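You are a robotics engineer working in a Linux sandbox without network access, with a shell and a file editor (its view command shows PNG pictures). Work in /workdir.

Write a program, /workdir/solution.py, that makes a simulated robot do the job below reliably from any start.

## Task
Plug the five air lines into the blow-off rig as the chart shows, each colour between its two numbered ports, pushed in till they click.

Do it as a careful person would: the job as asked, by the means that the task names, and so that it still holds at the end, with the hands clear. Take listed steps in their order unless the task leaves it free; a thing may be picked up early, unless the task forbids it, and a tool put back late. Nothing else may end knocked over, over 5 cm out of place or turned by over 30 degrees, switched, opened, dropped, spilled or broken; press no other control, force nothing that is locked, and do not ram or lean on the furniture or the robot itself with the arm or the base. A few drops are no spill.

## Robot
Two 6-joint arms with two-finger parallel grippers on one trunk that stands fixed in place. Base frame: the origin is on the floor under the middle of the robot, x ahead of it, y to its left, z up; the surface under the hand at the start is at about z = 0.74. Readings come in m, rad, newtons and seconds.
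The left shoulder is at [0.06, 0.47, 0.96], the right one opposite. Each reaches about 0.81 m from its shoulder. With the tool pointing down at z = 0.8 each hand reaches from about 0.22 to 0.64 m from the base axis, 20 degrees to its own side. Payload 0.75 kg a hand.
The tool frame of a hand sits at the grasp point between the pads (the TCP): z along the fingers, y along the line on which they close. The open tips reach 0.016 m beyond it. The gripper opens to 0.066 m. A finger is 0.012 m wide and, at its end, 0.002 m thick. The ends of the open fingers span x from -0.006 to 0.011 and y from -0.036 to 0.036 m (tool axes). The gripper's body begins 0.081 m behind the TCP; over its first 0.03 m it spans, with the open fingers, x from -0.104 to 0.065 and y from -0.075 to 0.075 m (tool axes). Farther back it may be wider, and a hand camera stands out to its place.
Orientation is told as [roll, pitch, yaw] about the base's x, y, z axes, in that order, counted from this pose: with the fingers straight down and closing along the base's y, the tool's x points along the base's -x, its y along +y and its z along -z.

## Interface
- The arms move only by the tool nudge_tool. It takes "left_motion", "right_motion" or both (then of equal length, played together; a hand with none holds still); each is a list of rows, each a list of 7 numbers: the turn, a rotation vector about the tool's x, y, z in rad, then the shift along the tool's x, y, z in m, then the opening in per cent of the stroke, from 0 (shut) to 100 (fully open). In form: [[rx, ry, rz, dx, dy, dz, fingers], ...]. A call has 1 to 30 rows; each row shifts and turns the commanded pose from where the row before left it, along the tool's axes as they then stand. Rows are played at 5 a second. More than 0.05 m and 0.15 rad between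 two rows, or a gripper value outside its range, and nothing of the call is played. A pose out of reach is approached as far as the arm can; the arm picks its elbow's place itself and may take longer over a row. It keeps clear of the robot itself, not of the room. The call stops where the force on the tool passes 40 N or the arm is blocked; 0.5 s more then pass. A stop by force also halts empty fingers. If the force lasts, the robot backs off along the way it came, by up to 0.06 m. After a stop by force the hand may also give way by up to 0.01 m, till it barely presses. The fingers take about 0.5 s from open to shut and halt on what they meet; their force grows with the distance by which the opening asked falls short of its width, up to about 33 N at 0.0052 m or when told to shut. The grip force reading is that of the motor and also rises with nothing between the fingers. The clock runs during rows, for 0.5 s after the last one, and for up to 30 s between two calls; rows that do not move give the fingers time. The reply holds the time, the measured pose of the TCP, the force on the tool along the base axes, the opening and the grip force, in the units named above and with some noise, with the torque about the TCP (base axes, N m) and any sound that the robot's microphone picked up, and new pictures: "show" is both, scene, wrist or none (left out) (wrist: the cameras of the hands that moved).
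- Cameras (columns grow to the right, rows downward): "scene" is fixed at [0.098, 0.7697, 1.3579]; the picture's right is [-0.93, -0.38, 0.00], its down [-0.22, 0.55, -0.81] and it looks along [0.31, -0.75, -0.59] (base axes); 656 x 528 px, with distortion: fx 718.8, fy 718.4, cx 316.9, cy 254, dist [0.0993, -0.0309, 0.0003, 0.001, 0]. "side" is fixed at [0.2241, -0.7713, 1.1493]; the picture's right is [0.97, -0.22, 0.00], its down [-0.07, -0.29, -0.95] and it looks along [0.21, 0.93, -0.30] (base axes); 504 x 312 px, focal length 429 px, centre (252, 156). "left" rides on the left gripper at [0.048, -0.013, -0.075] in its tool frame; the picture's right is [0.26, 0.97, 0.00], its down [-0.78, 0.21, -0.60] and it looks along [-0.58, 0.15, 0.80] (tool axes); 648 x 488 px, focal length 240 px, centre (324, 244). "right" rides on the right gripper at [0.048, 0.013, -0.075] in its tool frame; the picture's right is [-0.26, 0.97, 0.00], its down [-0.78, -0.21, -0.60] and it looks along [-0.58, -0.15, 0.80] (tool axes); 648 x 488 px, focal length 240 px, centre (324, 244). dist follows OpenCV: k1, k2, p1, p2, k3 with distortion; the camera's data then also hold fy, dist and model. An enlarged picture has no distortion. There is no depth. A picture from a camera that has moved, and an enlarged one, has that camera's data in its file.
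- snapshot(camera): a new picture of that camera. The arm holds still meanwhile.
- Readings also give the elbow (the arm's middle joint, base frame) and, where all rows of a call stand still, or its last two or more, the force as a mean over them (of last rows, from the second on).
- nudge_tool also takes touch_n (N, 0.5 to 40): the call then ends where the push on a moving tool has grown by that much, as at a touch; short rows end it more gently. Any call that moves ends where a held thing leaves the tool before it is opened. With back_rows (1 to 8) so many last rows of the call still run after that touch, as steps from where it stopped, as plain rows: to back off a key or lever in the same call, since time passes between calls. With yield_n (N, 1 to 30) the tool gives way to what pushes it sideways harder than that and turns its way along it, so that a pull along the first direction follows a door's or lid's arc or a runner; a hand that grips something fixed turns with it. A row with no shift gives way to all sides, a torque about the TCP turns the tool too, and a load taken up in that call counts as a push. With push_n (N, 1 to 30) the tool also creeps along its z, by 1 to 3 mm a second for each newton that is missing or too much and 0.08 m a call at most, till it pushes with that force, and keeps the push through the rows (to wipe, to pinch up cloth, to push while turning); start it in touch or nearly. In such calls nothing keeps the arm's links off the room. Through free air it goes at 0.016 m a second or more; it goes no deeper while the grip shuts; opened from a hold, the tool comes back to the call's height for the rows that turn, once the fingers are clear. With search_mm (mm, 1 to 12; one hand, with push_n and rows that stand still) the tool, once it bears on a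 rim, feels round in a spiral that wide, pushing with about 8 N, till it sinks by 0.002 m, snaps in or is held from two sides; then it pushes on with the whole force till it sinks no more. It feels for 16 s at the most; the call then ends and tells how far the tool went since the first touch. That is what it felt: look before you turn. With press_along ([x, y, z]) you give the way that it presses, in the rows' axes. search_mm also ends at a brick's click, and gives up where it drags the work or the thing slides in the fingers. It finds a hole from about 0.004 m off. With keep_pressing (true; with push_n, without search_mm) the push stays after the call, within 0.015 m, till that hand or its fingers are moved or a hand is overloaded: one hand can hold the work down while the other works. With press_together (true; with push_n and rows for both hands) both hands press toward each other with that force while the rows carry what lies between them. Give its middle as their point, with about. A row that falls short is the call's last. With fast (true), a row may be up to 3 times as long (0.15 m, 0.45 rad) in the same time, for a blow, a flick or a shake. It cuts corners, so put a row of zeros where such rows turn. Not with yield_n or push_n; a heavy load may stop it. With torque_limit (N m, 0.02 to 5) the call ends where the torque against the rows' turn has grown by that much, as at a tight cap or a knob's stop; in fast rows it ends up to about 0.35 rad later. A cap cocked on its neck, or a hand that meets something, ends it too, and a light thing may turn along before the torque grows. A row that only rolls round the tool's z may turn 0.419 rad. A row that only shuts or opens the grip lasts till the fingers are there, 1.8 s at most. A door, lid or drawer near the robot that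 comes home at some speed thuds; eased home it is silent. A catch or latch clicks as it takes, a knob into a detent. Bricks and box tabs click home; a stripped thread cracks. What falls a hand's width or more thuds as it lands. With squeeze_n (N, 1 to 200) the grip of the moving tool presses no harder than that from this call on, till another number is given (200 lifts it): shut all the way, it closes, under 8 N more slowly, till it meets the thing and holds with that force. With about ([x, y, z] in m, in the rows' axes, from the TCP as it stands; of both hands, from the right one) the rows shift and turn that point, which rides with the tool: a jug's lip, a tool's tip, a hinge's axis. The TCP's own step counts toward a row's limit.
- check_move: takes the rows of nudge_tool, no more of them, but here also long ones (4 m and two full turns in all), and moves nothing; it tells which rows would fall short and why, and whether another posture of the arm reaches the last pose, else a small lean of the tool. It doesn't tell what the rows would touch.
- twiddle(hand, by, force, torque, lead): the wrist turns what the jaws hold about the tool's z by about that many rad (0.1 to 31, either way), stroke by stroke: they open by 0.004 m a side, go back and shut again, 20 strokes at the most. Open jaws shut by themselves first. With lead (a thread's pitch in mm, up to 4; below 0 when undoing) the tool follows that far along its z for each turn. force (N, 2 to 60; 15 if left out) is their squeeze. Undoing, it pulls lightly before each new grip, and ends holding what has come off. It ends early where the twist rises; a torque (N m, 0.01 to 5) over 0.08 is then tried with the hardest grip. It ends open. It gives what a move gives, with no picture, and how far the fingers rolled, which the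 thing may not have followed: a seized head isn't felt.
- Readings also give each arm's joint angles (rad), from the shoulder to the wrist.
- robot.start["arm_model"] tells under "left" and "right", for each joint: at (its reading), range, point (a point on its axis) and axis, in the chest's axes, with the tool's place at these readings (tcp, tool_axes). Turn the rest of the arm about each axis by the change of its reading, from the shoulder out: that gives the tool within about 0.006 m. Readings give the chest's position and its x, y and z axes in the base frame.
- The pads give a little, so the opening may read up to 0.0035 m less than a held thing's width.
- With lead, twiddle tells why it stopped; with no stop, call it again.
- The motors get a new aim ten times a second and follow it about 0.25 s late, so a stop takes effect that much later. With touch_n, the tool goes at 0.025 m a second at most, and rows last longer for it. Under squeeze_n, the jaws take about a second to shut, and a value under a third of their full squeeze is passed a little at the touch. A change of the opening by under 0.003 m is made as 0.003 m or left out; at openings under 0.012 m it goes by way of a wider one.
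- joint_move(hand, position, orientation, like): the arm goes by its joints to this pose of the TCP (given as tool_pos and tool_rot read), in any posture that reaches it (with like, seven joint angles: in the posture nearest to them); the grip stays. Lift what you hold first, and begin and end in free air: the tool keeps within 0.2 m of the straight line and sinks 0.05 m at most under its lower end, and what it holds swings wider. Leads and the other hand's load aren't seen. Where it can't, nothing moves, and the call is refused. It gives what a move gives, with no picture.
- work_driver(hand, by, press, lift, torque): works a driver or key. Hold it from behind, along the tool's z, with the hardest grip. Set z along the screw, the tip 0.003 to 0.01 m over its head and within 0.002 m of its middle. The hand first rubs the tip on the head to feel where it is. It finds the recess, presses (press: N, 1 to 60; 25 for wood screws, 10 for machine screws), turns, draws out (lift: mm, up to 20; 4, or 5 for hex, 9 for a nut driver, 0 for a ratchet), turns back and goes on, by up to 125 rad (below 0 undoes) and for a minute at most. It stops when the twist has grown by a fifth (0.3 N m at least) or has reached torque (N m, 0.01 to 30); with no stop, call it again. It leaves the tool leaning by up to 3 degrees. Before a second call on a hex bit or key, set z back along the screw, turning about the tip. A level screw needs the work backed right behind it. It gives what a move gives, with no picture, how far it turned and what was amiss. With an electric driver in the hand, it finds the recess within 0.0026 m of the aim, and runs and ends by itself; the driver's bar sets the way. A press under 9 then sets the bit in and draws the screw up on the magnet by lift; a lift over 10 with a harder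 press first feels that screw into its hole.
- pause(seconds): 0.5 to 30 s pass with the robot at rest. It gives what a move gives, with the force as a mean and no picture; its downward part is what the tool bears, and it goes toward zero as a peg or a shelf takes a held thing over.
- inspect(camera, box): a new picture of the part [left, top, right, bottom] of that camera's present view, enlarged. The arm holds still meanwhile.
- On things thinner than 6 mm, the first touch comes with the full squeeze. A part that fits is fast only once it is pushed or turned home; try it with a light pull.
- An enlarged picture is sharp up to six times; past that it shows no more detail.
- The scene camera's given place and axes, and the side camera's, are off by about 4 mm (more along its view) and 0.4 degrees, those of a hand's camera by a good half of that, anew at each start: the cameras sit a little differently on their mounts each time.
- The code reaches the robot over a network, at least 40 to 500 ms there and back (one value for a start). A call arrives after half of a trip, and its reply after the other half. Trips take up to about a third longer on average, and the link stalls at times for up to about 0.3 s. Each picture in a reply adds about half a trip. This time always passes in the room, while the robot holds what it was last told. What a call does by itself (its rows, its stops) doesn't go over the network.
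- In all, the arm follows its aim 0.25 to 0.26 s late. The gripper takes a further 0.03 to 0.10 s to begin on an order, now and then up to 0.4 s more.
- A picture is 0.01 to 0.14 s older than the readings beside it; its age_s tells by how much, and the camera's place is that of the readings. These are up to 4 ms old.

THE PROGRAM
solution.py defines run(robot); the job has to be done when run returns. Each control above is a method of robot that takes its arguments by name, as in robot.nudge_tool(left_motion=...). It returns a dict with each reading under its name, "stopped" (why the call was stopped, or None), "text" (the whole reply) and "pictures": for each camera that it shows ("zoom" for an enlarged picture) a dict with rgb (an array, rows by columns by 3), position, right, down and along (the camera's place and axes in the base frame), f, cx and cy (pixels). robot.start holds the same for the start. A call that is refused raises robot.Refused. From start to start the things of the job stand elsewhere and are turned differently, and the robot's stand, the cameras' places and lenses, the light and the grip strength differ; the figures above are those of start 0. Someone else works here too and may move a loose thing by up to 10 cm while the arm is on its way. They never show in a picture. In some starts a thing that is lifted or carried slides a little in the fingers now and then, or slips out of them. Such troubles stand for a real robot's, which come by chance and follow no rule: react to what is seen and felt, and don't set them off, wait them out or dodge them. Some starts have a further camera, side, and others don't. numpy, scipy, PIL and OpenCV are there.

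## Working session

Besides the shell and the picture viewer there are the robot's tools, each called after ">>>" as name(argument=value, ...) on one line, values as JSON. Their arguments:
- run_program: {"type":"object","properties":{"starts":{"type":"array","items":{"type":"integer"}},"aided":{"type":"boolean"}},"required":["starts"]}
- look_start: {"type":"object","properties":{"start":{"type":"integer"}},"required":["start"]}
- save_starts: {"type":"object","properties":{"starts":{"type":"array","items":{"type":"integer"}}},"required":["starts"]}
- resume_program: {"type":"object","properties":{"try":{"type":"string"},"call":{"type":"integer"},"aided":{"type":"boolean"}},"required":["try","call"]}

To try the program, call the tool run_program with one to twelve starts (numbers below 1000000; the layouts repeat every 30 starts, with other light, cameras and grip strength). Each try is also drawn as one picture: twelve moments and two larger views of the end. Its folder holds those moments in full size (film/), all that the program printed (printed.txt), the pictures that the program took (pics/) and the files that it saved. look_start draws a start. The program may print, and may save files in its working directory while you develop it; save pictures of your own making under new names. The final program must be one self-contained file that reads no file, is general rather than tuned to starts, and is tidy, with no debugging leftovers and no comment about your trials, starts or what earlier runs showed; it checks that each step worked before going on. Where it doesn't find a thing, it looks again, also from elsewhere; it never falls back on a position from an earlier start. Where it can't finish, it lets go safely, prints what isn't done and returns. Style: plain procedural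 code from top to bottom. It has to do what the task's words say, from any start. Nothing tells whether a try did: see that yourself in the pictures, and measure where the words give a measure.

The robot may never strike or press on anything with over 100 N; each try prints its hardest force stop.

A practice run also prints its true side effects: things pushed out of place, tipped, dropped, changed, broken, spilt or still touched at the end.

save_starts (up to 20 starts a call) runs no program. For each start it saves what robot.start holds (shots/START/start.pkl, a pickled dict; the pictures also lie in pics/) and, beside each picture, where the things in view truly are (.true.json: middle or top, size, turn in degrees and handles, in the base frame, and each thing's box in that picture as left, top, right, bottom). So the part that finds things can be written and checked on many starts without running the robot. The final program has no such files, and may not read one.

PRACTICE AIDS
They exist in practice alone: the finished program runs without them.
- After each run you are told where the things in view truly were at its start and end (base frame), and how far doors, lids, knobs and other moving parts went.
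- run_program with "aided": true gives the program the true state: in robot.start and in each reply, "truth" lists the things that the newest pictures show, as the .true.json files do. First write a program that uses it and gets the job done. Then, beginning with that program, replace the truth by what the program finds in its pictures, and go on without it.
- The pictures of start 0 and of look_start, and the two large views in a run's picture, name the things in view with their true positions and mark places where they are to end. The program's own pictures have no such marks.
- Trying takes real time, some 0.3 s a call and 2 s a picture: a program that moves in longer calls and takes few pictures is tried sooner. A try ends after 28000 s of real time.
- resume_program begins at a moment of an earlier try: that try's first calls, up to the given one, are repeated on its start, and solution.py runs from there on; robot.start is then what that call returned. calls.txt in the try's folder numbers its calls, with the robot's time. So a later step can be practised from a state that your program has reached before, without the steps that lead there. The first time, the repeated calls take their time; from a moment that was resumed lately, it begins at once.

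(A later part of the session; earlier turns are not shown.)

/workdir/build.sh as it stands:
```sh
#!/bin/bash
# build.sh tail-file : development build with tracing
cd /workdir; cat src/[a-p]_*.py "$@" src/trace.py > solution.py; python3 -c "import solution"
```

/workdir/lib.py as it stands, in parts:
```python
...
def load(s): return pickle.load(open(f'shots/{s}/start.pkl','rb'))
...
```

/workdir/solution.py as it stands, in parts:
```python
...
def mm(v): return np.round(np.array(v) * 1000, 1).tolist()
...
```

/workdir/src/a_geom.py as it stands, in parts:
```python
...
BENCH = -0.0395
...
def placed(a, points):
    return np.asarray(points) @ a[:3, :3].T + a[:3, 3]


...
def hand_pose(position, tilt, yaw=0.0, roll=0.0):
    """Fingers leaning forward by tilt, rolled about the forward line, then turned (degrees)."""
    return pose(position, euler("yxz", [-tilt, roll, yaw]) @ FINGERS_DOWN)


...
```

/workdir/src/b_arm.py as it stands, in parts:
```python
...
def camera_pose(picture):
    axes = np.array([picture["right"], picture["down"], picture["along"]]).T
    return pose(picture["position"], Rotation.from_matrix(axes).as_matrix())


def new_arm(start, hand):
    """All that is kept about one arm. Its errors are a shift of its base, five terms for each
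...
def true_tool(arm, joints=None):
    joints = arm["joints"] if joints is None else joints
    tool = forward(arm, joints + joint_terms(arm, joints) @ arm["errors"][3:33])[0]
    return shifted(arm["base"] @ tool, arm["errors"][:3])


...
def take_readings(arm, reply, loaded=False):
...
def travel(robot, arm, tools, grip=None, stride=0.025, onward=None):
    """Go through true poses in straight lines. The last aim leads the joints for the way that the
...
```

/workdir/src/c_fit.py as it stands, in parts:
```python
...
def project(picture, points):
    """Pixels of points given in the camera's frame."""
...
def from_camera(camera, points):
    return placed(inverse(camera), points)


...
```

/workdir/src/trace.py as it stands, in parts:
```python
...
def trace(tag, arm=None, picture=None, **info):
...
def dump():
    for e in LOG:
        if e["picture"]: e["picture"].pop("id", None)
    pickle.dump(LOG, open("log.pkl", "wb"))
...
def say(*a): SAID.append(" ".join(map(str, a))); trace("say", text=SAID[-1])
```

View /workdir/runs/012_start0/film.png

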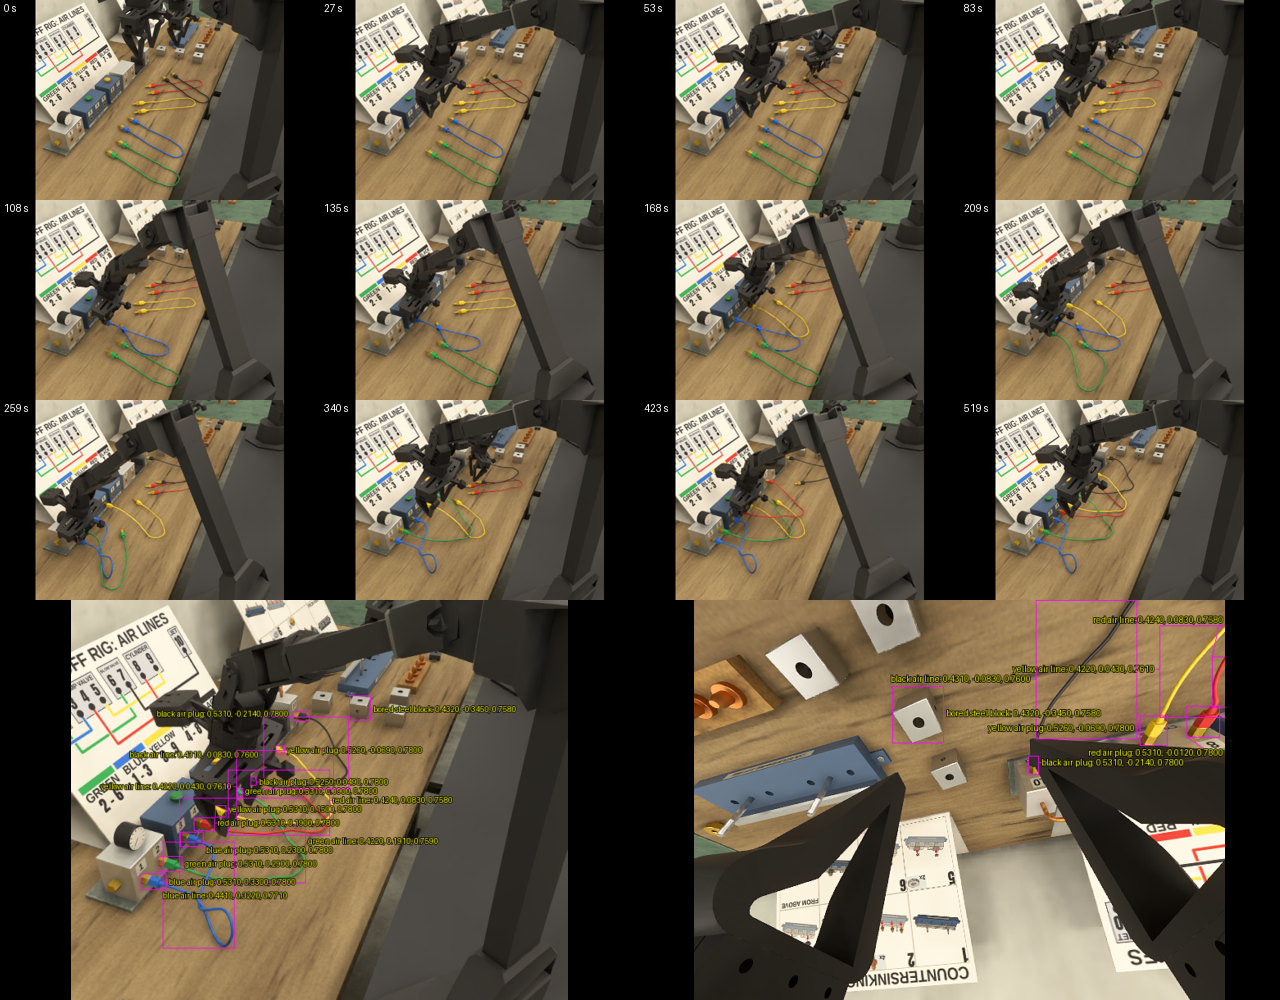

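```bash
cd /workdir; cat > pushes.py <<'E'
import sys,re,glob,numpy as np
for p in sys.argv[1:]:
    T=open(p+'/say.txt').read().split('\n== ')[1:]
    for b in T:
        L=b.split('\n'); rl=[l for l in L if l.startswith(' roll')]
        st=[l for l in L if l.startswith('   ') and not l.startswith('   start')]
        if not rl or not st: continue
        rows=[]
        for l in st:
            v=re.findall(r'\[([^\]]*)\]',l); rows.append((eval(v[0]),eval(v[2]),'snap' in l,'stopped' in l))
        F=[round(float(np.linalg.norm(r[1]))) for r in rows]
        w=[l for l in L if l.startswith(' width')][0].split()[2]
        print(p[-7:],' '.join(L[0].split()[1:5]),rl[0].split()[1],'el',eval(rl[0][rl[0].index('['):])[2],'g',w,'F',F,'d',[round(r[0][0],1) for r in rows[-3:]],'lat',max(max(abs(r[0][1]),abs(r[0][2])) for r in rows),'SNAP' if rows[-1][2] else '-','STOP' if rows[-1][3] else '')
E
python3 pushes.py runs/012_start0 runs/012_start10 runs/012_start15; for s in 10 15; do grep -v '^   \|^ held\|^ roll\|RESULT' runs/012_start$s/say.txt | awk '/^==/{b=$0;next}{b=b" |"$0} /TROUBLE/{print b}' | cut -c1-260 | awk 'NR<=6'; done
```

```text
_start0 black 10 right 20 0 el 1.72 g 33.0 F [15, 18, 16, 19, 17, 17, 24, 24, 25, 29] d [9.6, 12.9, 14.3] lat 0.5 SNAP 
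_start0 blue 3 left 20 0 el 1.69 g 33.2 F [15, 18, 19, 19, 18, 14, 22, 25, 23, 31, 24, 29] d [10.3, 12.3, 13.6] lat 1.1 SNAP 
_start0 yellow 5 left 20 0 el 1.45 g 32.6 F [18, 19, 20, 24, 17, 23, 15, 28, 23, 25] d [9.8, 10.3, 13.0] lat 0.5 SNAP 
_start0 green 2 left 15 0 el 1.77 g 32.6 F [15, 16, 19, 18, 13, 21, 21, 26, 31, 24] d [9.4, 10.3, 13.4] lat 0.5 SNAP 
_start0 blue 1 left 15 0 el 1.84 g 33.4 F [15, 17, 18, 19, 17, 20, 18, 28, 23, 29, 25] d [9.7, 10.1, 13.3] lat 1.0 SNAP 
_start0 green 6 left 15 -15 el 1.35 g 33.1 F [19, 22, 24, 16, 23, 26, 21, 21, 33, 28, 29, 33] d [11.8, 12.4, 14.4] lat 0.7 SNAP 
_start0 red 8 right 20 30 el 1.35 g 32.4 F [19, 25, 13, 18, 24, 25, 31, 35, 33] d [8.0, 12.0, 14.7] lat 1.8 SNAP 
_start0 red 4 left 20 0 el 1.61 g 32.8 F [16, 17, 19, 8, 16, 15, 21, 28, 22, 30, 31, 29] d [10.7, 11.3, 14.9] lat 0.6 SNAP 
_start0 black 7 right 20 30 el 1.04 g 32.6 F [25, 29, 29, 30, 26, 33, 37, 12, 41] d [9.2, 9.7, 9.9] lat 0.6 - STOP
_start0 yellow 9 left 25 -30 el 0.92 g 33.4 F [29, 35, 28, 6, 32, 28, 20, 38] d [7.3, 8.4, 9.2] lat 0.5 - STOP
start10 green 2 left 20 0 el 1.39 g 32.9 F [17, 21, 18, 23, 14, 23, 26, 15, 27, 25] d [9.5, 10.0, 14.1] lat 0.7 SNAP 
start10 black 10 right 15 0 el 1.91 g 32.9 F [15, 17, 17, 18, 17, 17, 24, 28, 31, 24, 30] d [9.8, 11.5, 14.1] lat 0.8 SNAP 
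start10 blue 1 left 20 0 el 1.55 g 33.3 F [15, 17, 19, 21, 10, 21, 24, 22, 27, 23] d [9.6, 10.1, 14.0] lat 0.6 SNAP 
start10 red 8 right 20 0 el 1.53 g 32.3 F [19, 22, 16, 20, 23, 21, 28, 27, 27] d [9.1, 10.4, 14.1] lat 0.7 SNAP 
start10 yellow 9 right 20 0 el 1.7 g 33.0 F [17, 17, 21, 15, 18, 15, 25, 26, 32, 26, 23] d [9.9, 11.8, 14.1] lat 0.6 SNAP 
start10 black 7 right 15 15 el 1.44 g 33.0 F [20, 27, 27, 14, 27, 23, 32, 34, 26] d [9.1, 10.1, 13.9] lat 0.9 SNAP 
start10 blue 3 left 20 -15 el 1.37 g 33.0 F [17, 20, 19, 15, 15, 21, 25, 21, 27, 27, 20] d [9.9, 11.9, 13.5] lat 0.9 SNAP 
start10 yellow 5 right 25 15 el 1.11 g 33.0 F [26, 27, 28, 19, 20, 22, 36, 27, 25] d [9.7, 10.5, 13.8] lat 0.7 SNAP 
start10 green 6 left 25 -30 el 0.96 g 32.7 F [25, 31, 24, 30, 30, 14, 12, 15, 16, 31, 20, 38] d [9.5, 10.3, 10.3] lat 1.1 - STOP
start15 green 2 left 15 0 el 1.88 g 33.0 F [14, 19, 21, 18, 18, 20, 24, 26, 27] d [9.4, 12.5, 14.1] lat 0.7 SNAP 
start15 blue 1 left 15 0 el 1.92 g 32.7 F [14, 17, 20, 16, 23, 17, 24, 30, 25, 26] d [9.8, 11.5, 13.6] lat 0.6 SNAP 
start15 red 4 left 20 0 el 1.78 g 33.0 F [15, 17, 17, 20, 19, 18, 22, 25, 32, 20] d [9.4, 10.5, 14.3] lat 0.6 SNAP 
start15 red 8 left 25 -15 el 1.31 g 33.8 F [21, 23, 24, 25, 14, 26, 28, 33, 29] d [8.9, 10.2, 13.3] lat 0.6 SNAP 
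start15 green 6 left 15 0 el 1.37 g 33.3 F [20, 24, 26, 19, 12, 24, 31, 32, 23] d [9.1, 9.6, 14.0] lat 0.9 SNAP 
start15 blue 3 left 15 0 el 1.79 g 33.2 F [16, 19, 21, 20, 18, 19, 21, 30, 29, 27] d [9.7, 10.1, 13.4] lat 0.5 SNAP 
== 2 blue 1 left 20 [-76.4, 118.6] 15  t 82.1 | lying 0.78 [-3.5, 8.5, 0.0] [0.4, -0.4, -0.3] | at grasp [2.8, -2.5, 9.1] [-0.1, -0.3, -0.2] [-12.5, 16.2, 3.5] | width 0.0 25.8 |TROUBLE the fingers missed the plug
== 7 blue 3 left 20 [-46.3, 76.8] -33  t 179.4 | lying 0.7 [-2.7, 8.8, -0.2] [0.1, -0.4, -0.0] | at grasp [2.9, -3.8, 10.7] [-1.2, -1.1, -0.0] [5.6, -4.7, 4.0] | width 0.0 26.0 |TROUBLE the fingers missed the plug
== 8 blue 3 left 20 [-48.2, 73.9] -36  t 312.4 | lying 0.71 [-2.9, 8.5, -0.0] [-0.5, -0.1, 0.3] | at grasp [2.3, -1.5, 9.3] [-1.2, -0.9, 0.0] [3.7, -4.5, 2.7] | width 0.0 25.8 |TROUBLE the fingers missed the plug
== 9 blue 3 left 20 [-48.2, 73.9] -36  t 331.9 | lying 0.73 [-2.9, 8.6, 0.1] [-0.1, -0.4, 0.4] | at grasp [3.5, -3.5, 9.3] [-1.1, -1.0, 0.0] [2.2, -4.7, 5.3] | width 0.0099 32.9 |TROUBLE the fingers missed the plug
== 13 red 4 right 20 [-24.3, -107.2] -31  t 428.1 | lying 0.67 [-2.7, 7.2, -0.4] [-0.8, 0.6, 0.4] | at grasp [1.4, -3.0, 21.0] [-0.6, -0.2, 0.4] [1.6, 2.2, 7.0] | width 0.0 26.0 |TROUBLE the fingers missed the plug
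== 14 red 4 right 20 [-24.3, -107.2] -31  t 488.4 | lying 0.68 [-2.6, 7.2, -0.5] [-1.0, 0.1, 0.7] | at grasp [3.2, -0.7, 24.7] [-0.3, -0.9, 0.8] [-3.2, -1.2, 7.6] | width 0.0 26.0 |TROUBLE the fingers missed the plug
== 6 yellow 5 left 20 [-40.9, 31.2] -53  t 277.5 | lying 0.47 [6.0, 4.1, -0.3] [1.1, 0.3, -0.1] | at grasp [2.9, -1.6, 2.9] [-0.5, -0.9, 0.1] [3.8, -2.0, 4.8] | width 0.0148 33.2 |TROUBLE the plug slipped while it was carried
== 7 yellow 5 left 20 [-33.1, 41.0] -43  t 300.1 | lying 0.55 [5.2, 4.1, 0.1] [0.3, 1.3, -0.5] | at grasp [-0.2, -0.6, -0.9] [-1.6, -1.4, -0.6] [-1.0, -5.8, 8.0] | width 0.0148 33.0 |TROUBLE the plug slipped while it was carried
== 8 yellow 5 left 20 [-26.2, 65.9] -37  t 321.9 | lying 0.67 [5.6, 5.0, 0.1] [-0.2, 0.2, -0.2] | at grasp [-1.4, -9.2, 28.5] [-1.8, -0.8, 0.8] [-5.0, 2.5, 0.7] | width 0.0 25.8 |TROUBLE the fingers missed the plug
== 9 yellow 5 left 20 [-26.2, 65.9] -37  t 339.3 | lying 0.69 [5.6, 5.0, 0.1] [0.1, 0.6, -0.1] | at grasp [-1.3, -7.0, 30.2] [-1.1, 0.0, 1.3] [-2.1, -0.2, 1.4] | width 0.0 25.6 |TROUBLE the fingers missed the plug
== 10 yellow 5 left 20 [-26.2, 65.9] -37  t 356.1 | lying 0.67 [5.6, 4.9, 0.2] [0.1, 0.9, -0.1] | at grasp [-2.1, -3.8, 27.6] [-1.3, 0.2, 1.5] [-4.9, 0.9, 1.1] | width 0.0 25.5 |TROUBLE the fingers missed the plug
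== 11 yellow 5 left 20 [-26.2, 65.9] -37  t 372.7 | lying 0.68 [5.5, 5.1, 0.3] [0.0, 0.7, 0.0] | at grasp [-2.6, -4.5, 25.6] [-1.0, 0.2, 1.0] [-4.2, 0.2, 1.1] | width 0.0 26.1 |TROUBLE the fingers missed the plug
```

```bash
cd /workdir; cat > dev.py <<'E'
from solution import *
import solution as S
def load_log(run):
    L=pickle.load(open(f'runs/{run}/log.pkl','rb')); last=None
    for e in L:
        p=e['picture']
        if p is not None:
            if p.get('png') is not None: last=p['png']
            else: p['png']=last
    return L
def pic(e):
    p=dict(e['picture']); p['rgb']=cv2.imdecode(p['png'],1); return p
def view(p,text='',flip=True):
    im=(p['rgb'] if isinstance(p,dict) else p)[...,::-1]
    im=(im[::-1,::-1] if flip else im).copy(); cv2.putText(im,text,(5,20),0,0.6,(0,255,255),2); return im
def montage(ims,cols,path='v/a.png',scale=1):
    ims=[cv2.resize(i,(ims[0].shape[1],ims[0].shape[0])) for i in ims]
    while len(ims)%cols: ims.append(ims[0]*0)
    m=np.vstack([np.hstack(ims[i:i+cols]) for i in range(0,len(ims),cols)])
    cv2.imwrite(path,cv2.resize(m,None,fx=scale,fy=scale,interpolation=cv2.INTER_AREA))
def turns(L):
    out=[]
    for e in L:
        if e['tag']=='say' and e['text'].startswith('== '): out.append([])
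        if out: out[-1].append(e)
    return out
E
python3 - <<'E'
from dev import *
ims=[]
for run,ts in (('012_start10',(2,7,13)),('012_start15',(6,7,8))):
    T=turns(load_log(run))
    for t in ts:
        e=[e for e in T[t] if e['tag']=='lying'][0]; ims.append(view(pic(e),f'{run} {t}'))
        if t in (2,6):
            for s in T[t]:
                if s['tag']=='send': print(s['rows'],np.round(s['arm']['joints'],3),mm(s['arm']['aim']-s['arm']['joints']),[l for l in s['arm']['text'].split('\n') if s['arm']['hand']+'_wrist' in l or 'short' in l or 'limit' in l or 'reach' in l],(s['stopped'] or '')[:150])
montage(ims,3)
E
```

```text
12 [ 0.917  1.026  0.797 -0.327  1.237  1.284] [2.7, -5.9, 14.0, -2.2, -10.0, 7.7] ['left_wrist_force: [2.7, -2.7, 4.0]'] 
2 [ 0.915  1.019  0.934 -0.341  1.145  1.306] [-0.4, -31.0, 3.3, -1.3, -7.9, 9.0] ['left_wrist_force: [15.3, -20.0, -5.9]'] 
2 [ 0.915  1.021  0.926 -0.34   1.148  1.305] [0.4, -19.8, -5.4, -1.8, -6.6, 8.8] ['left_wrist_force: [-2.9, 4.2, -3.7]'] 
2 [ 0.915  1.019  0.922 -0.343  1.142  1.308] [1.3, 2.5, -10.0, 0.8, -1.7, 7.2] ['left_wrist_force: [-8.0, 9.2, 0.2]'] 
3 [ 0.915  1.031  0.904 -0.343  1.133  1.312] [3.2, 12.0, -5.4, -1.0, -3.1, 9.0] ['left_wrist_force: [-12.5, 16.2, 3.5]'] 
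3 [ 0.917  1.03   0.897 -0.353  1.133  1.314] [0.0, 0.0, 0.0, 0.0, 0.0, 0.0] ['left_wrist_force: [0.0, 0.8, -0.9]'] stopped in row 3 (left hand): the held thing left the tool; the commanded pose is now the measured one
2 [ 0.917  1.029  0.897 -0.353  1.133  1.314] [-0.1, -9.0, 1.4, 0.0, -1.9, -0.2] ['left_wrist_force: [6.2, -6.4, -3.3]'] 
3 [ 0.917  1.031  0.894 -0.351  1.137  1.314] [0.0, -10.2, 5.0, -2.4, -5.3, -0.1] ['left_wrist_force: [-0.8, 0.9, -1.5]'] 
5 [ 0.936  0.928  0.913 -0.341  1.218  1.3  ] [-0.1, -24.4, -7.5, 6.5, 4.9, -6.0] ['left_wrist_force: [5.9, -7.4, -6.5]'] 
7 [ 0.95   0.697  0.99  -0.154  1.392  0.977] [2.5, -29.2, 13.2, 2.5, -3.9, -2.4] ['left_wrist_force: [13.8, -18.6, -0.3]'] 
10 [ 0.522  0.088  1.931 -0.096  0.991  0.571] [-1.0, -18.2, 11.6, -7.2, -5.5, 5.2] ['left_wrist_force: [11.8, -7.8, 0.4]'] 
14 [ 0.61   0.664  1.515  0.147  0.615 -0.444] [4.5, 12.0, -0.0, 9.0, 1.5, -8.8] ['left_wrist_force: [1.9, -0.7, 5.7]'] 
2 [ 0.594  0.725  1.5    0.176  0.58  -0.497] [3.9, 6.5, -9.5, -2.9, 0.8, 9.0] ['left_wrist_force: [-13.2, 8.3, 4.7]'] 
2 [ 0.594  0.737  1.495  0.177  0.572 -0.496] [6.0, 6.1, -5.7, -2.1, -2.5, 8.1] ['left_wrist_force: [-12.9, 7.8, 5.1]'] 
2 [ 0.594  0.747  1.494  0.18   0.556 -0.499] [8.0, 7.5, -1.6, -4.2, -0.9, 9.0] ['left_wrist_force: [-5.0, 4.7, 5.4]'] 
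2 [ 0.601  0.757  1.496  0.18   0.535 -0.498] [8.0, 7.9, 8.0, -2.5, -3.0, 9.0] ['left_wrist_force: [3.8, -2.0, 4.8]'] 
3 [ 0.601  0.758  1.498  0.182  0.532 -0.487] [8.0, 7.0, 6.0, -4.2, 0.3, -1.8] ['left_wrist_force: [3.5, -0.7, 5.5]'] 
5 [ 0.601  0.698  1.487  0.143  0.665 -0.439] [-0.4, -31.0, -6.8, -0.8, -5.3, -0.3] ['left_wrist_force: [4.0, -4.3, -22.0]'] 
13 [ 0.608  0.682  1.514  0.099  0.65  -0.329] [0.0, 0.0, 0.0, 0.0, 0.0, 0.0] ['left_wrist_force: [-14.5, 11.0, 1.1]', 'stopped in row 3 (left hand): the force on the tool passed its limit at 40 N (the readings are from after the stop); the commanded pose is now the measured one'] stopped in row 3 (left hand): the force on the tool passed its limit at 40 N (the readings are from after the stop); the commanded pose is now the mea
2 [ 0.607  0.683  1.511  0.111  0.652 -0.343] [0.2, -10.6, 4.5, -9.0, -3.9, 9.0] ['left_wrist_force: [-11.1, 5.9, -1.1]'] 
3 [ 0.607  0.683  1.508  0.117  0.653 -0.347] [0.4, -10.5, 7.7, -9.0, -5.4, 9.0] ['left_wrist_force: [-8.0, 4.5, -0.4]'] 
4 [ 0.601  0.575  1.513  0.109  0.747 -0.336] [0.4, -31.0, 5.1, -9.0, 6.0, 7.7] ['left_wrist_force: [4.5, -4.3, -7.9]'] 
12 [ 0.982  0.623  1.066 -0.217  1.305  1.013] [2.8, 10.2, 2.0, 9.0, -0.7, -3.0] ['left_wrist_force: [-11.5, 18.8, -3.3]'] 
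10 [ 0.542  0.057  1.976 -0.155  0.915  0.597] [6.3, -16.7, 7.1, -5.0, 4.6, 9.0] ['left_wrist_force: [11.7, -7.9, -1.2]'] 
```

View /workdir/v/a.png

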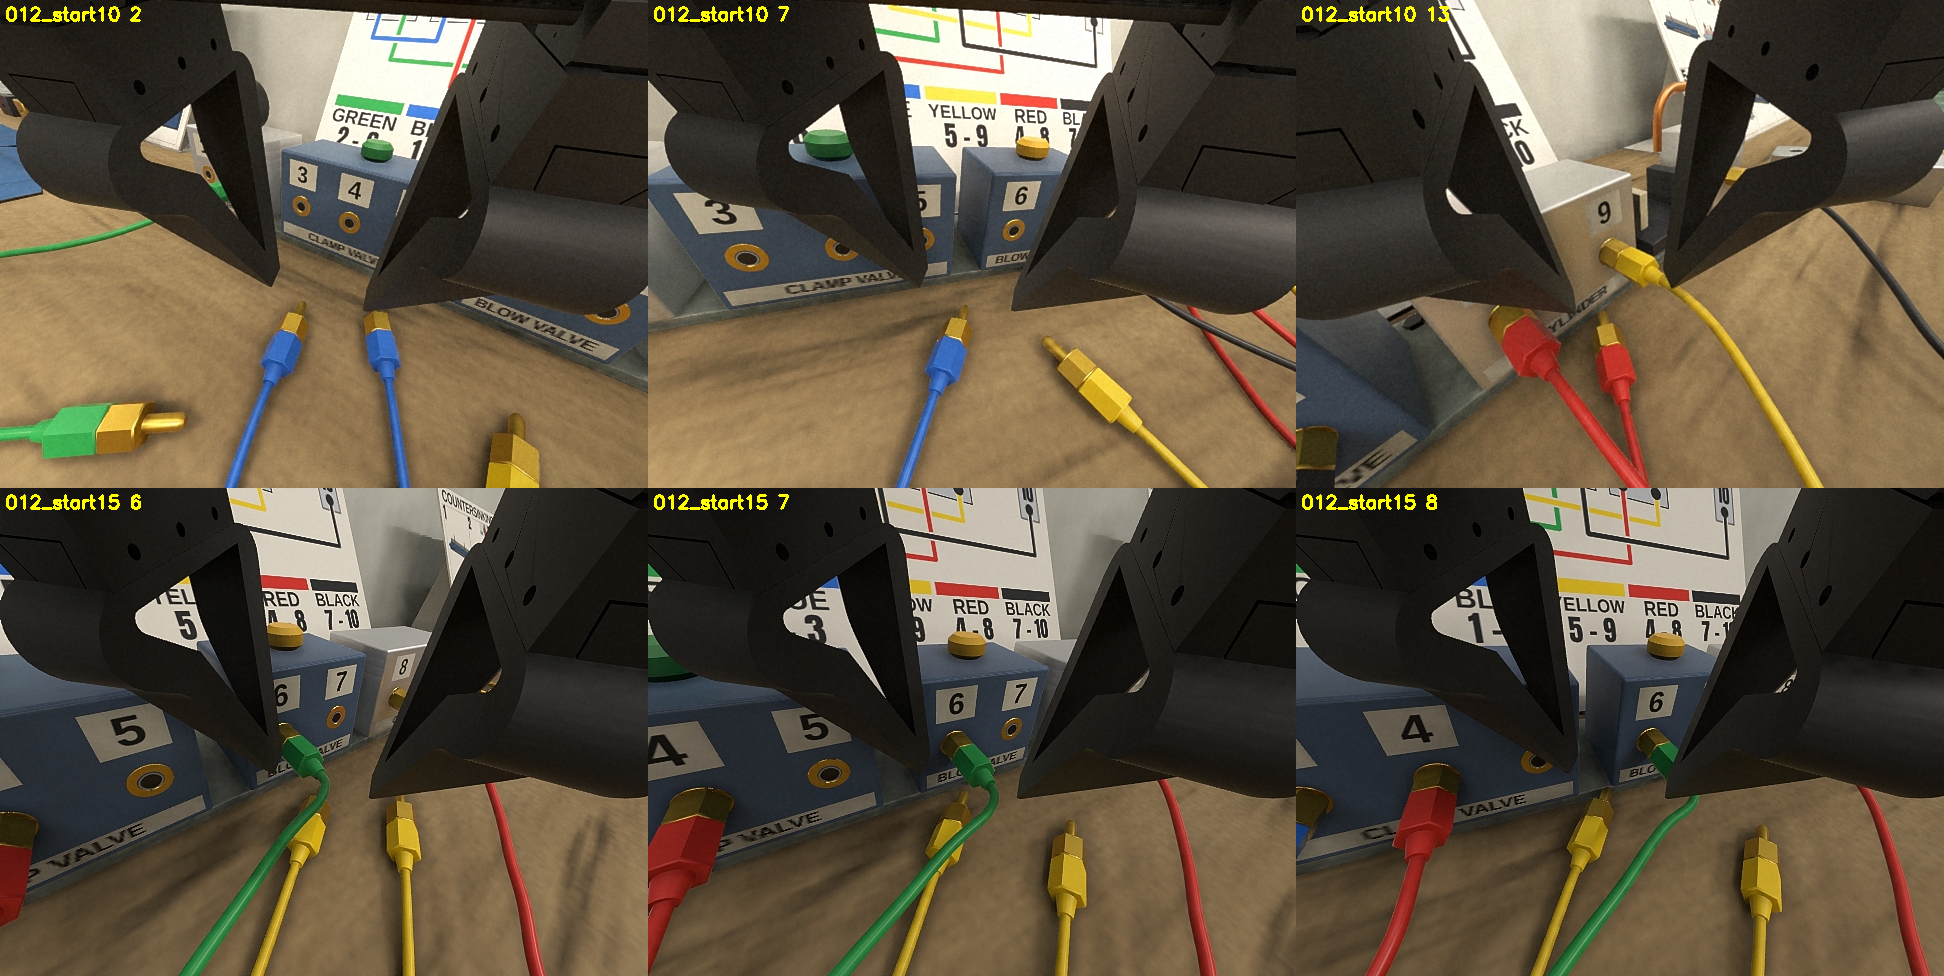

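```bash
cd /workdir; cat > t19.py <<'E'
from dev import *
import sys
def state(entries):
    f={}
    for e in entries:
        for t in e['truth']:
            if t['name'].endswith('plug'): f[(t['name'].split()[0],tuple(np.round(t['centre'],2)))]=t
    return [(k[0],np.array(t['centre']),t['yaw']-90) for k,t in f.items()]
for run in sys.argv[1:]:
    L=load_log(run); T=turns(L)
    first=[e for e in L[:[i for i,e in enumerate(L) if e['tag']=='say' and e['text'].startswith('== ')][0]] if e['tag']=='survey']
    prev=state(first)
    for t in T:
        cur=state([e for e in t if e['tag']=='survey'])
        gone=[p for p in prev if not any(c[0]==p[0] and np.linalg.norm(c[1]-p[1])<0.004 and abs(c[2]-p[2])<5 for c in cur)]
        new=[c for c in cur if not any(c[0]==p[0] and np.linalg.norm(c[1]-p[1])<0.004 and abs(c[2]-p[2])<5 for p in prev)]
        f=lambda l:' '.join(f"{c[:3]}({p[0]*1000:.0f},{p[1]*1000:.0f},{y:.0f}{'*' if p[2]>0.77 else ''})" for c,p,y in sorted(l,key=lambda v:(v[0],-v[1][1])))
        if gone or new: print(' '.join(t[0]['text'].split()[1:5]),':',f(gone),'->',f(new))
        prev=cur
E
python3 t19.py 012_start0 012_start10 012_start15
```

```text
0 black 10 right : bla(422,-127,-29) bla(398,-169,-31) -> bla(429,-98,21) bla(531,-214,0*)
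1 blue 3 left : blu(444,201,-14) blu(432,155,-14) -> blu(531,230,0*) blu(467,198,-46)
2 yellow 5 left : yel(428,103,39) yel(453,63,35) -> yel(531,150,-1*) yel(462,59,-16)
3 green 2 left : gre(425,311,-12) -> gre(531,290,0*)
4 blue 1 left : blu(467,198,-46) gre(415,264,-12) -> blu(531,330,0*) gre(436,222,-53)
5 green 6 left : gre(436,222,-53) -> gre(531,90,0*)
6 red 8 right : bla(429,-98,21) red(429,-20,34) red(459,-59,37) -> bla(432,-91,39) red(498,3,-15) red(531,-13,2*)
7 red 4 left : red(498,3,-15) -> red(531,190,0*)
8 black 7 right : bla(432,-91,39) -> bla(525,49,2*)
9 yellow 9 left : yel(463,58,-19) -> yel(526,-69,-2*)
0 green 2 left : gre(412,141,-26) gre(391,98,-26) -> gre(531,140,-1*) gre(400,67,-55)
1 black 10 right : bla(402,-280,23) bla(420,-324,23) -> bla(409,-266,45) bla(531,-364,0*)
3 blue 1 left : blu(466,32,17) blu(493,-6,27) yel(462,-68,-9) -> blu(531,180,-1*) blu(495,-8,-33) yel(458,-64,-18)
4 red 8 right : red(432,-181,-32) red(407,-222,-32) -> red(531,-162,0*) red(494,-189,-44)
5 yellow 9 right : red(494,-189,-44) yel(458,-64,-18) yel(450,-116,-5) -> red(516,-192,-31) yel(461,-64,18) yel(531,-220,0*)
6 black 7 right : bla(409,-266,45) -> bla(531,-100,0*)
10 blue 3 left : blu(493,-12,-36) gre(400,67,-55) -> blu(531,80,-1*) gre(410,63,-60)
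11 yellow 5 right : yel(461,-64,18) -> yel(531,-1,1*)
12 green 6 left : gre(410,63,-60) -> gre(526,-59,-2*)
17 red 4 right : bla(531,-100,0*) bla(531,-364,0*) blu(531,180,0*) blu(531,80,-1*) gre(531,140,-1*) gre(526,-59,-2*) red(531,-161,-2*) red(517,-192,-31) yel(531,0,1*) yel(531,-220,0*) -> 
0 green 2 left : gre(487,338,-2) -> gre(531,340,-1*)
1 blue 1 left : blu(436,236,-9) blu(419,189,-12) -> blu(531,380,0*) blu(420,186,-28)
2 red 4 left : blu(420,186,-28) red(508,46,0) red(508,-2,0) -> blu(421,184,-41) red(531,240,0*) red(505,0,-40)
3 red 8 left : red(505,0,-40) -> red(530,38,-1*)
4 green 6 left : gre(483,289,-2) -> gre(531,140,0*)
5 blue 3 left : blu(421,184,-42) yel(507,142,-35) yel(481,101,-35) -> blu(531,280,-1*) yel(508,142,-53) yel(477,105,-51)
6 yellow 5 left : yel(508,142,-53) yel(477,105,-51) -> yel(516,152,-43) yel(474,109,-52)
7 yellow 5 left : yel(516,152,-43) -> yel(523,177,-37)
17 yellow 5 left : bla(517,-147,1) bla(519,-195,1) blu(531,380,0*) blu(531,280,0*) gre(531,340,0*) gre(531,140,1*) red(531,240,0*) red(530,38,-1*) yel(523,177,-37) yel(474,109,-52) -> 
```

```bash
cd /workdir; cat >> dev.py <<'E'
def ortho(p,camera,z=BENCH+0.008,xs=(0.01,-0.27),ys=(0.42,-0.42),step=0.001):
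    x,y=np.meshgrid(np.arange(xs[0],xs[1],-step),np.arange(ys[0],ys[1],-step),indexing='ij')
    px=project(p,from_camera(camera,np.dstack([x,y,x*0+z])))
    return cv2.remap(p['rgb'],px.astype(np.float32),None,cv2.INTER_LINEAR)
E
python3 - <<'E'
from dev import *
T=turns(load_log('012_start0')); ims=[]
for t in (1,5,9):
    for e in [e for e in T[t] if e['tag']=='survey'][:2 if t!=9 else 3]:
        ims.append(view(ortho(pic(e),e['camera']),f"{t} {e['arm']['hand']} {e['ok']}",False))
ims.append(cv2.resize(view(pic(e)),(372,280))); ims[-1]=np.hstack([ims[-1],np.zeros((280,ims[0].shape[1]-372,3),np.uint8)])
montage(ims,2)
E
```

```text
(no output)
```

View /workdir/v/a.png

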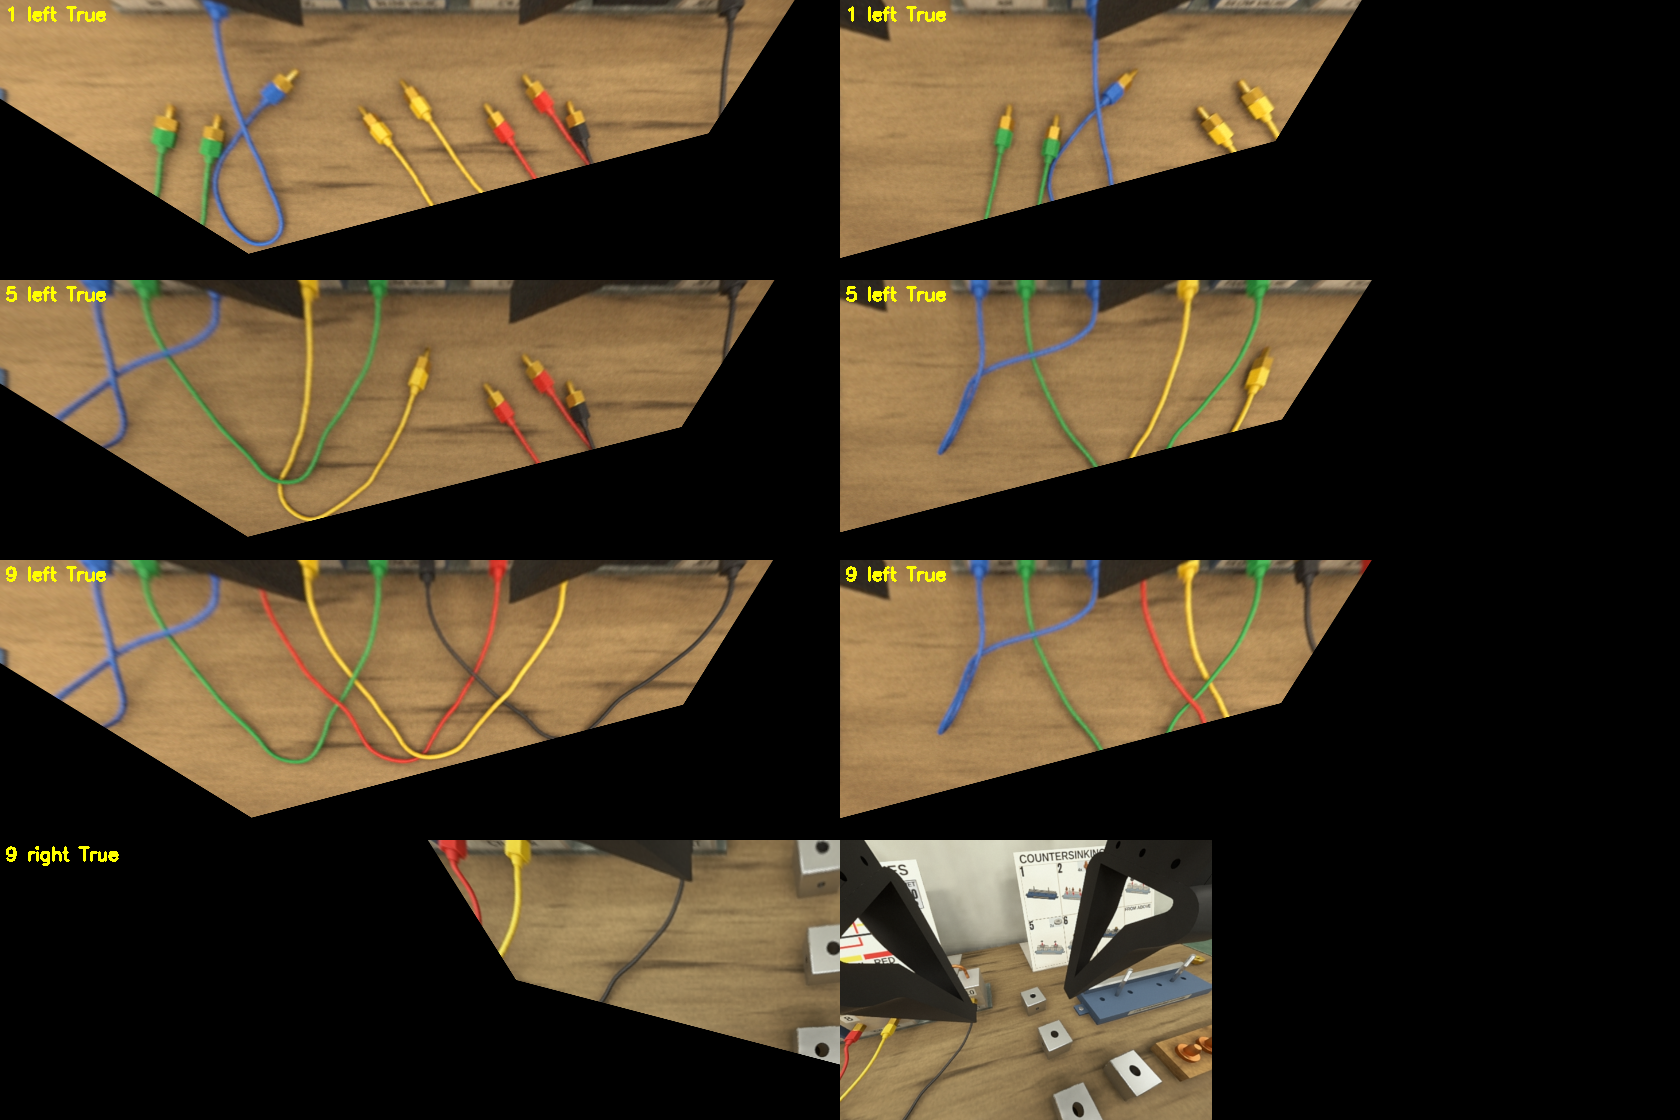

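```bash
cd /workdir; cat > exp4.py <<'E'
def job(robot):
    start = robot.start
    arm = new_arm(start, "right"); take_readings(arm, start); arm["aim"] = arm["joints"]
    cam = start["pictures"]["side"]
    for yaw in (-13, 77):
        travel(robot, arm, [hand_pose([0.40, -0.12, 0.93], 0, yaw)], 42)
        px = project(cam, from_camera(camera_pose(cam), placed(true_tool(arm), [0, 0, -0.05])))
        box = [int(px[0] - 90), int(px[1] - 56), int(px[0] + 90), int(px[1] + 56)]
        p = robot.inspect(camera="side", box=box)["pictures"]["zoom"]
        trace("side", arm, p, tool=true_tool(arm))
def run(robot):
    try: job(robot)
    finally: dump()
E
./build.sh exp4.py
```

```text
(no output)
```

>>> run_program(starts=[0])

```text
start 0: the program ran to its end; ended at 7 s after 4 calls; force stops 0; side effects: none; picture: runs/013_start0/film.png
truly, at the start (base frame, m): green air line middle [0.302, 0.312, 0.743]; green air plug middle [0.425, 0.311, 0.747], turned 78.0 degrees; green air plug middle [0.415, 0.264, 0.747], turned 78.0 degrees; blue air line middle [0.321, 0.208, 0.743]; blue air plug middle [0.444, 0.201, 0.747], turned 76.0 degrees; blue air plug middle [0.432, 0.155, 0.747], turned 76.0 degrees; yellow air line middle [0.342, 0.015, 0.743]; yellow air plug middle [0.428, 0.103, 0.747], turned 129.0 degrees; yellow air plug middle [0.453, 0.063, 0.747], turned 125.0 degrees; red air line middle [0.348, -0.113, 0.743]; red air plug middle [0.429, -0.02, 0.747], turned 124.0 degrees; red air plug middle [0.459, -0.059, 0.747], turned 127.0 degrees; black air line middle [0.305, -0.088, 0.745]; black air plug middle [0.422, -0.127, 0.747], turned 61.0 degrees; black air plug middle [0.398, -0.169, 0.747], turned 59.0 degrees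; bored steel block middle [0.342, -0.335, 0.758], turned -87.0 degrees
truly, at the end (base frame, m): green air line middle [0.302, 0.312, 0.743]; green air plug middle [0.425, 0.311, 0.747], turned 78.0 degrees; green air plug middle [0.415, 0.264, 0.747], turned 78.0 degrees; blue air line middle [0.321, 0.208, 0.743]; blue air plug middle [0.444, 0.201, 0.747], turned 76.0 degrees; blue air plug middle [0.432, 0.155, 0.747], turned 76.0 degrees; yellow air line middle [0.342, 0.015, 0.743]; yellow air plug middle [0.428, 0.103, 0.747], turned 129.0 degrees; yellow air plug middle [0.453, 0.063, 0.747], turned 125.0 degrees; red air line middle [0.348, -0.113, 0.743]; red air plug middle [0.429, -0.02, 0.747], turned 124.0 degrees; red air plug middle [0.459, -0.059, 0.747], turned 127.0 degrees; black air line middle [0.305, -0.088, 0.745]; black air plug middle [0.422, -0.127, 0.747], turned 61.0 degrees; black air plug middle [0.398, -0.169, 0.747], turned 59.0 degrees; bored steel block middle [0.342, -0.335, 0.758], turned -87.0 degrees
```

```bash
cd /workdir; python3 - <<'E'
from dev import *
L=[e for e in load_log('013_start0') if e['tag']=='side']; ims=[]
for k,e in enumerate(L):
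    p=pic(e); u,w=np.meshgrid(np.arange(-0.13,0.13,0.0003),np.arange(-0.15,0.04,0.0003))
    pts=np.dstack([u,0*u,w] if k==0 else [0*u,u,w])
    im=cv2.remap(p['rgb'],project(p,from_camera(camera_pose(p),placed(e['tool'],pts))).astype(np.float32),None,cv2.INTER_LINEAR)
    im=(255*(im/255.)**0.6).astype(np.uint8)[...,::-1].copy()
    for v in range(-120,130,20):
        c=int((v/1000+0.13)/0.0003); cv2.line(im,(c,0),(c,im.shape[0]),(0,255,255),1); cv2.putText(im,str(v),(c+2,14),0,0.45,(0,0,255),1)
    for v in range(-140,40,20):
        r=int((v/1000+0.15)/0.0003); cv2.line(im,(0,r),(im.shape[1],r),(0,255,255),1); cv2.putText(im,str(v),(2,r-2),0,0.45,(0,0,255),1)
    ims.append(im)
montage(ims,2)
E
```

```text
(no output)
```

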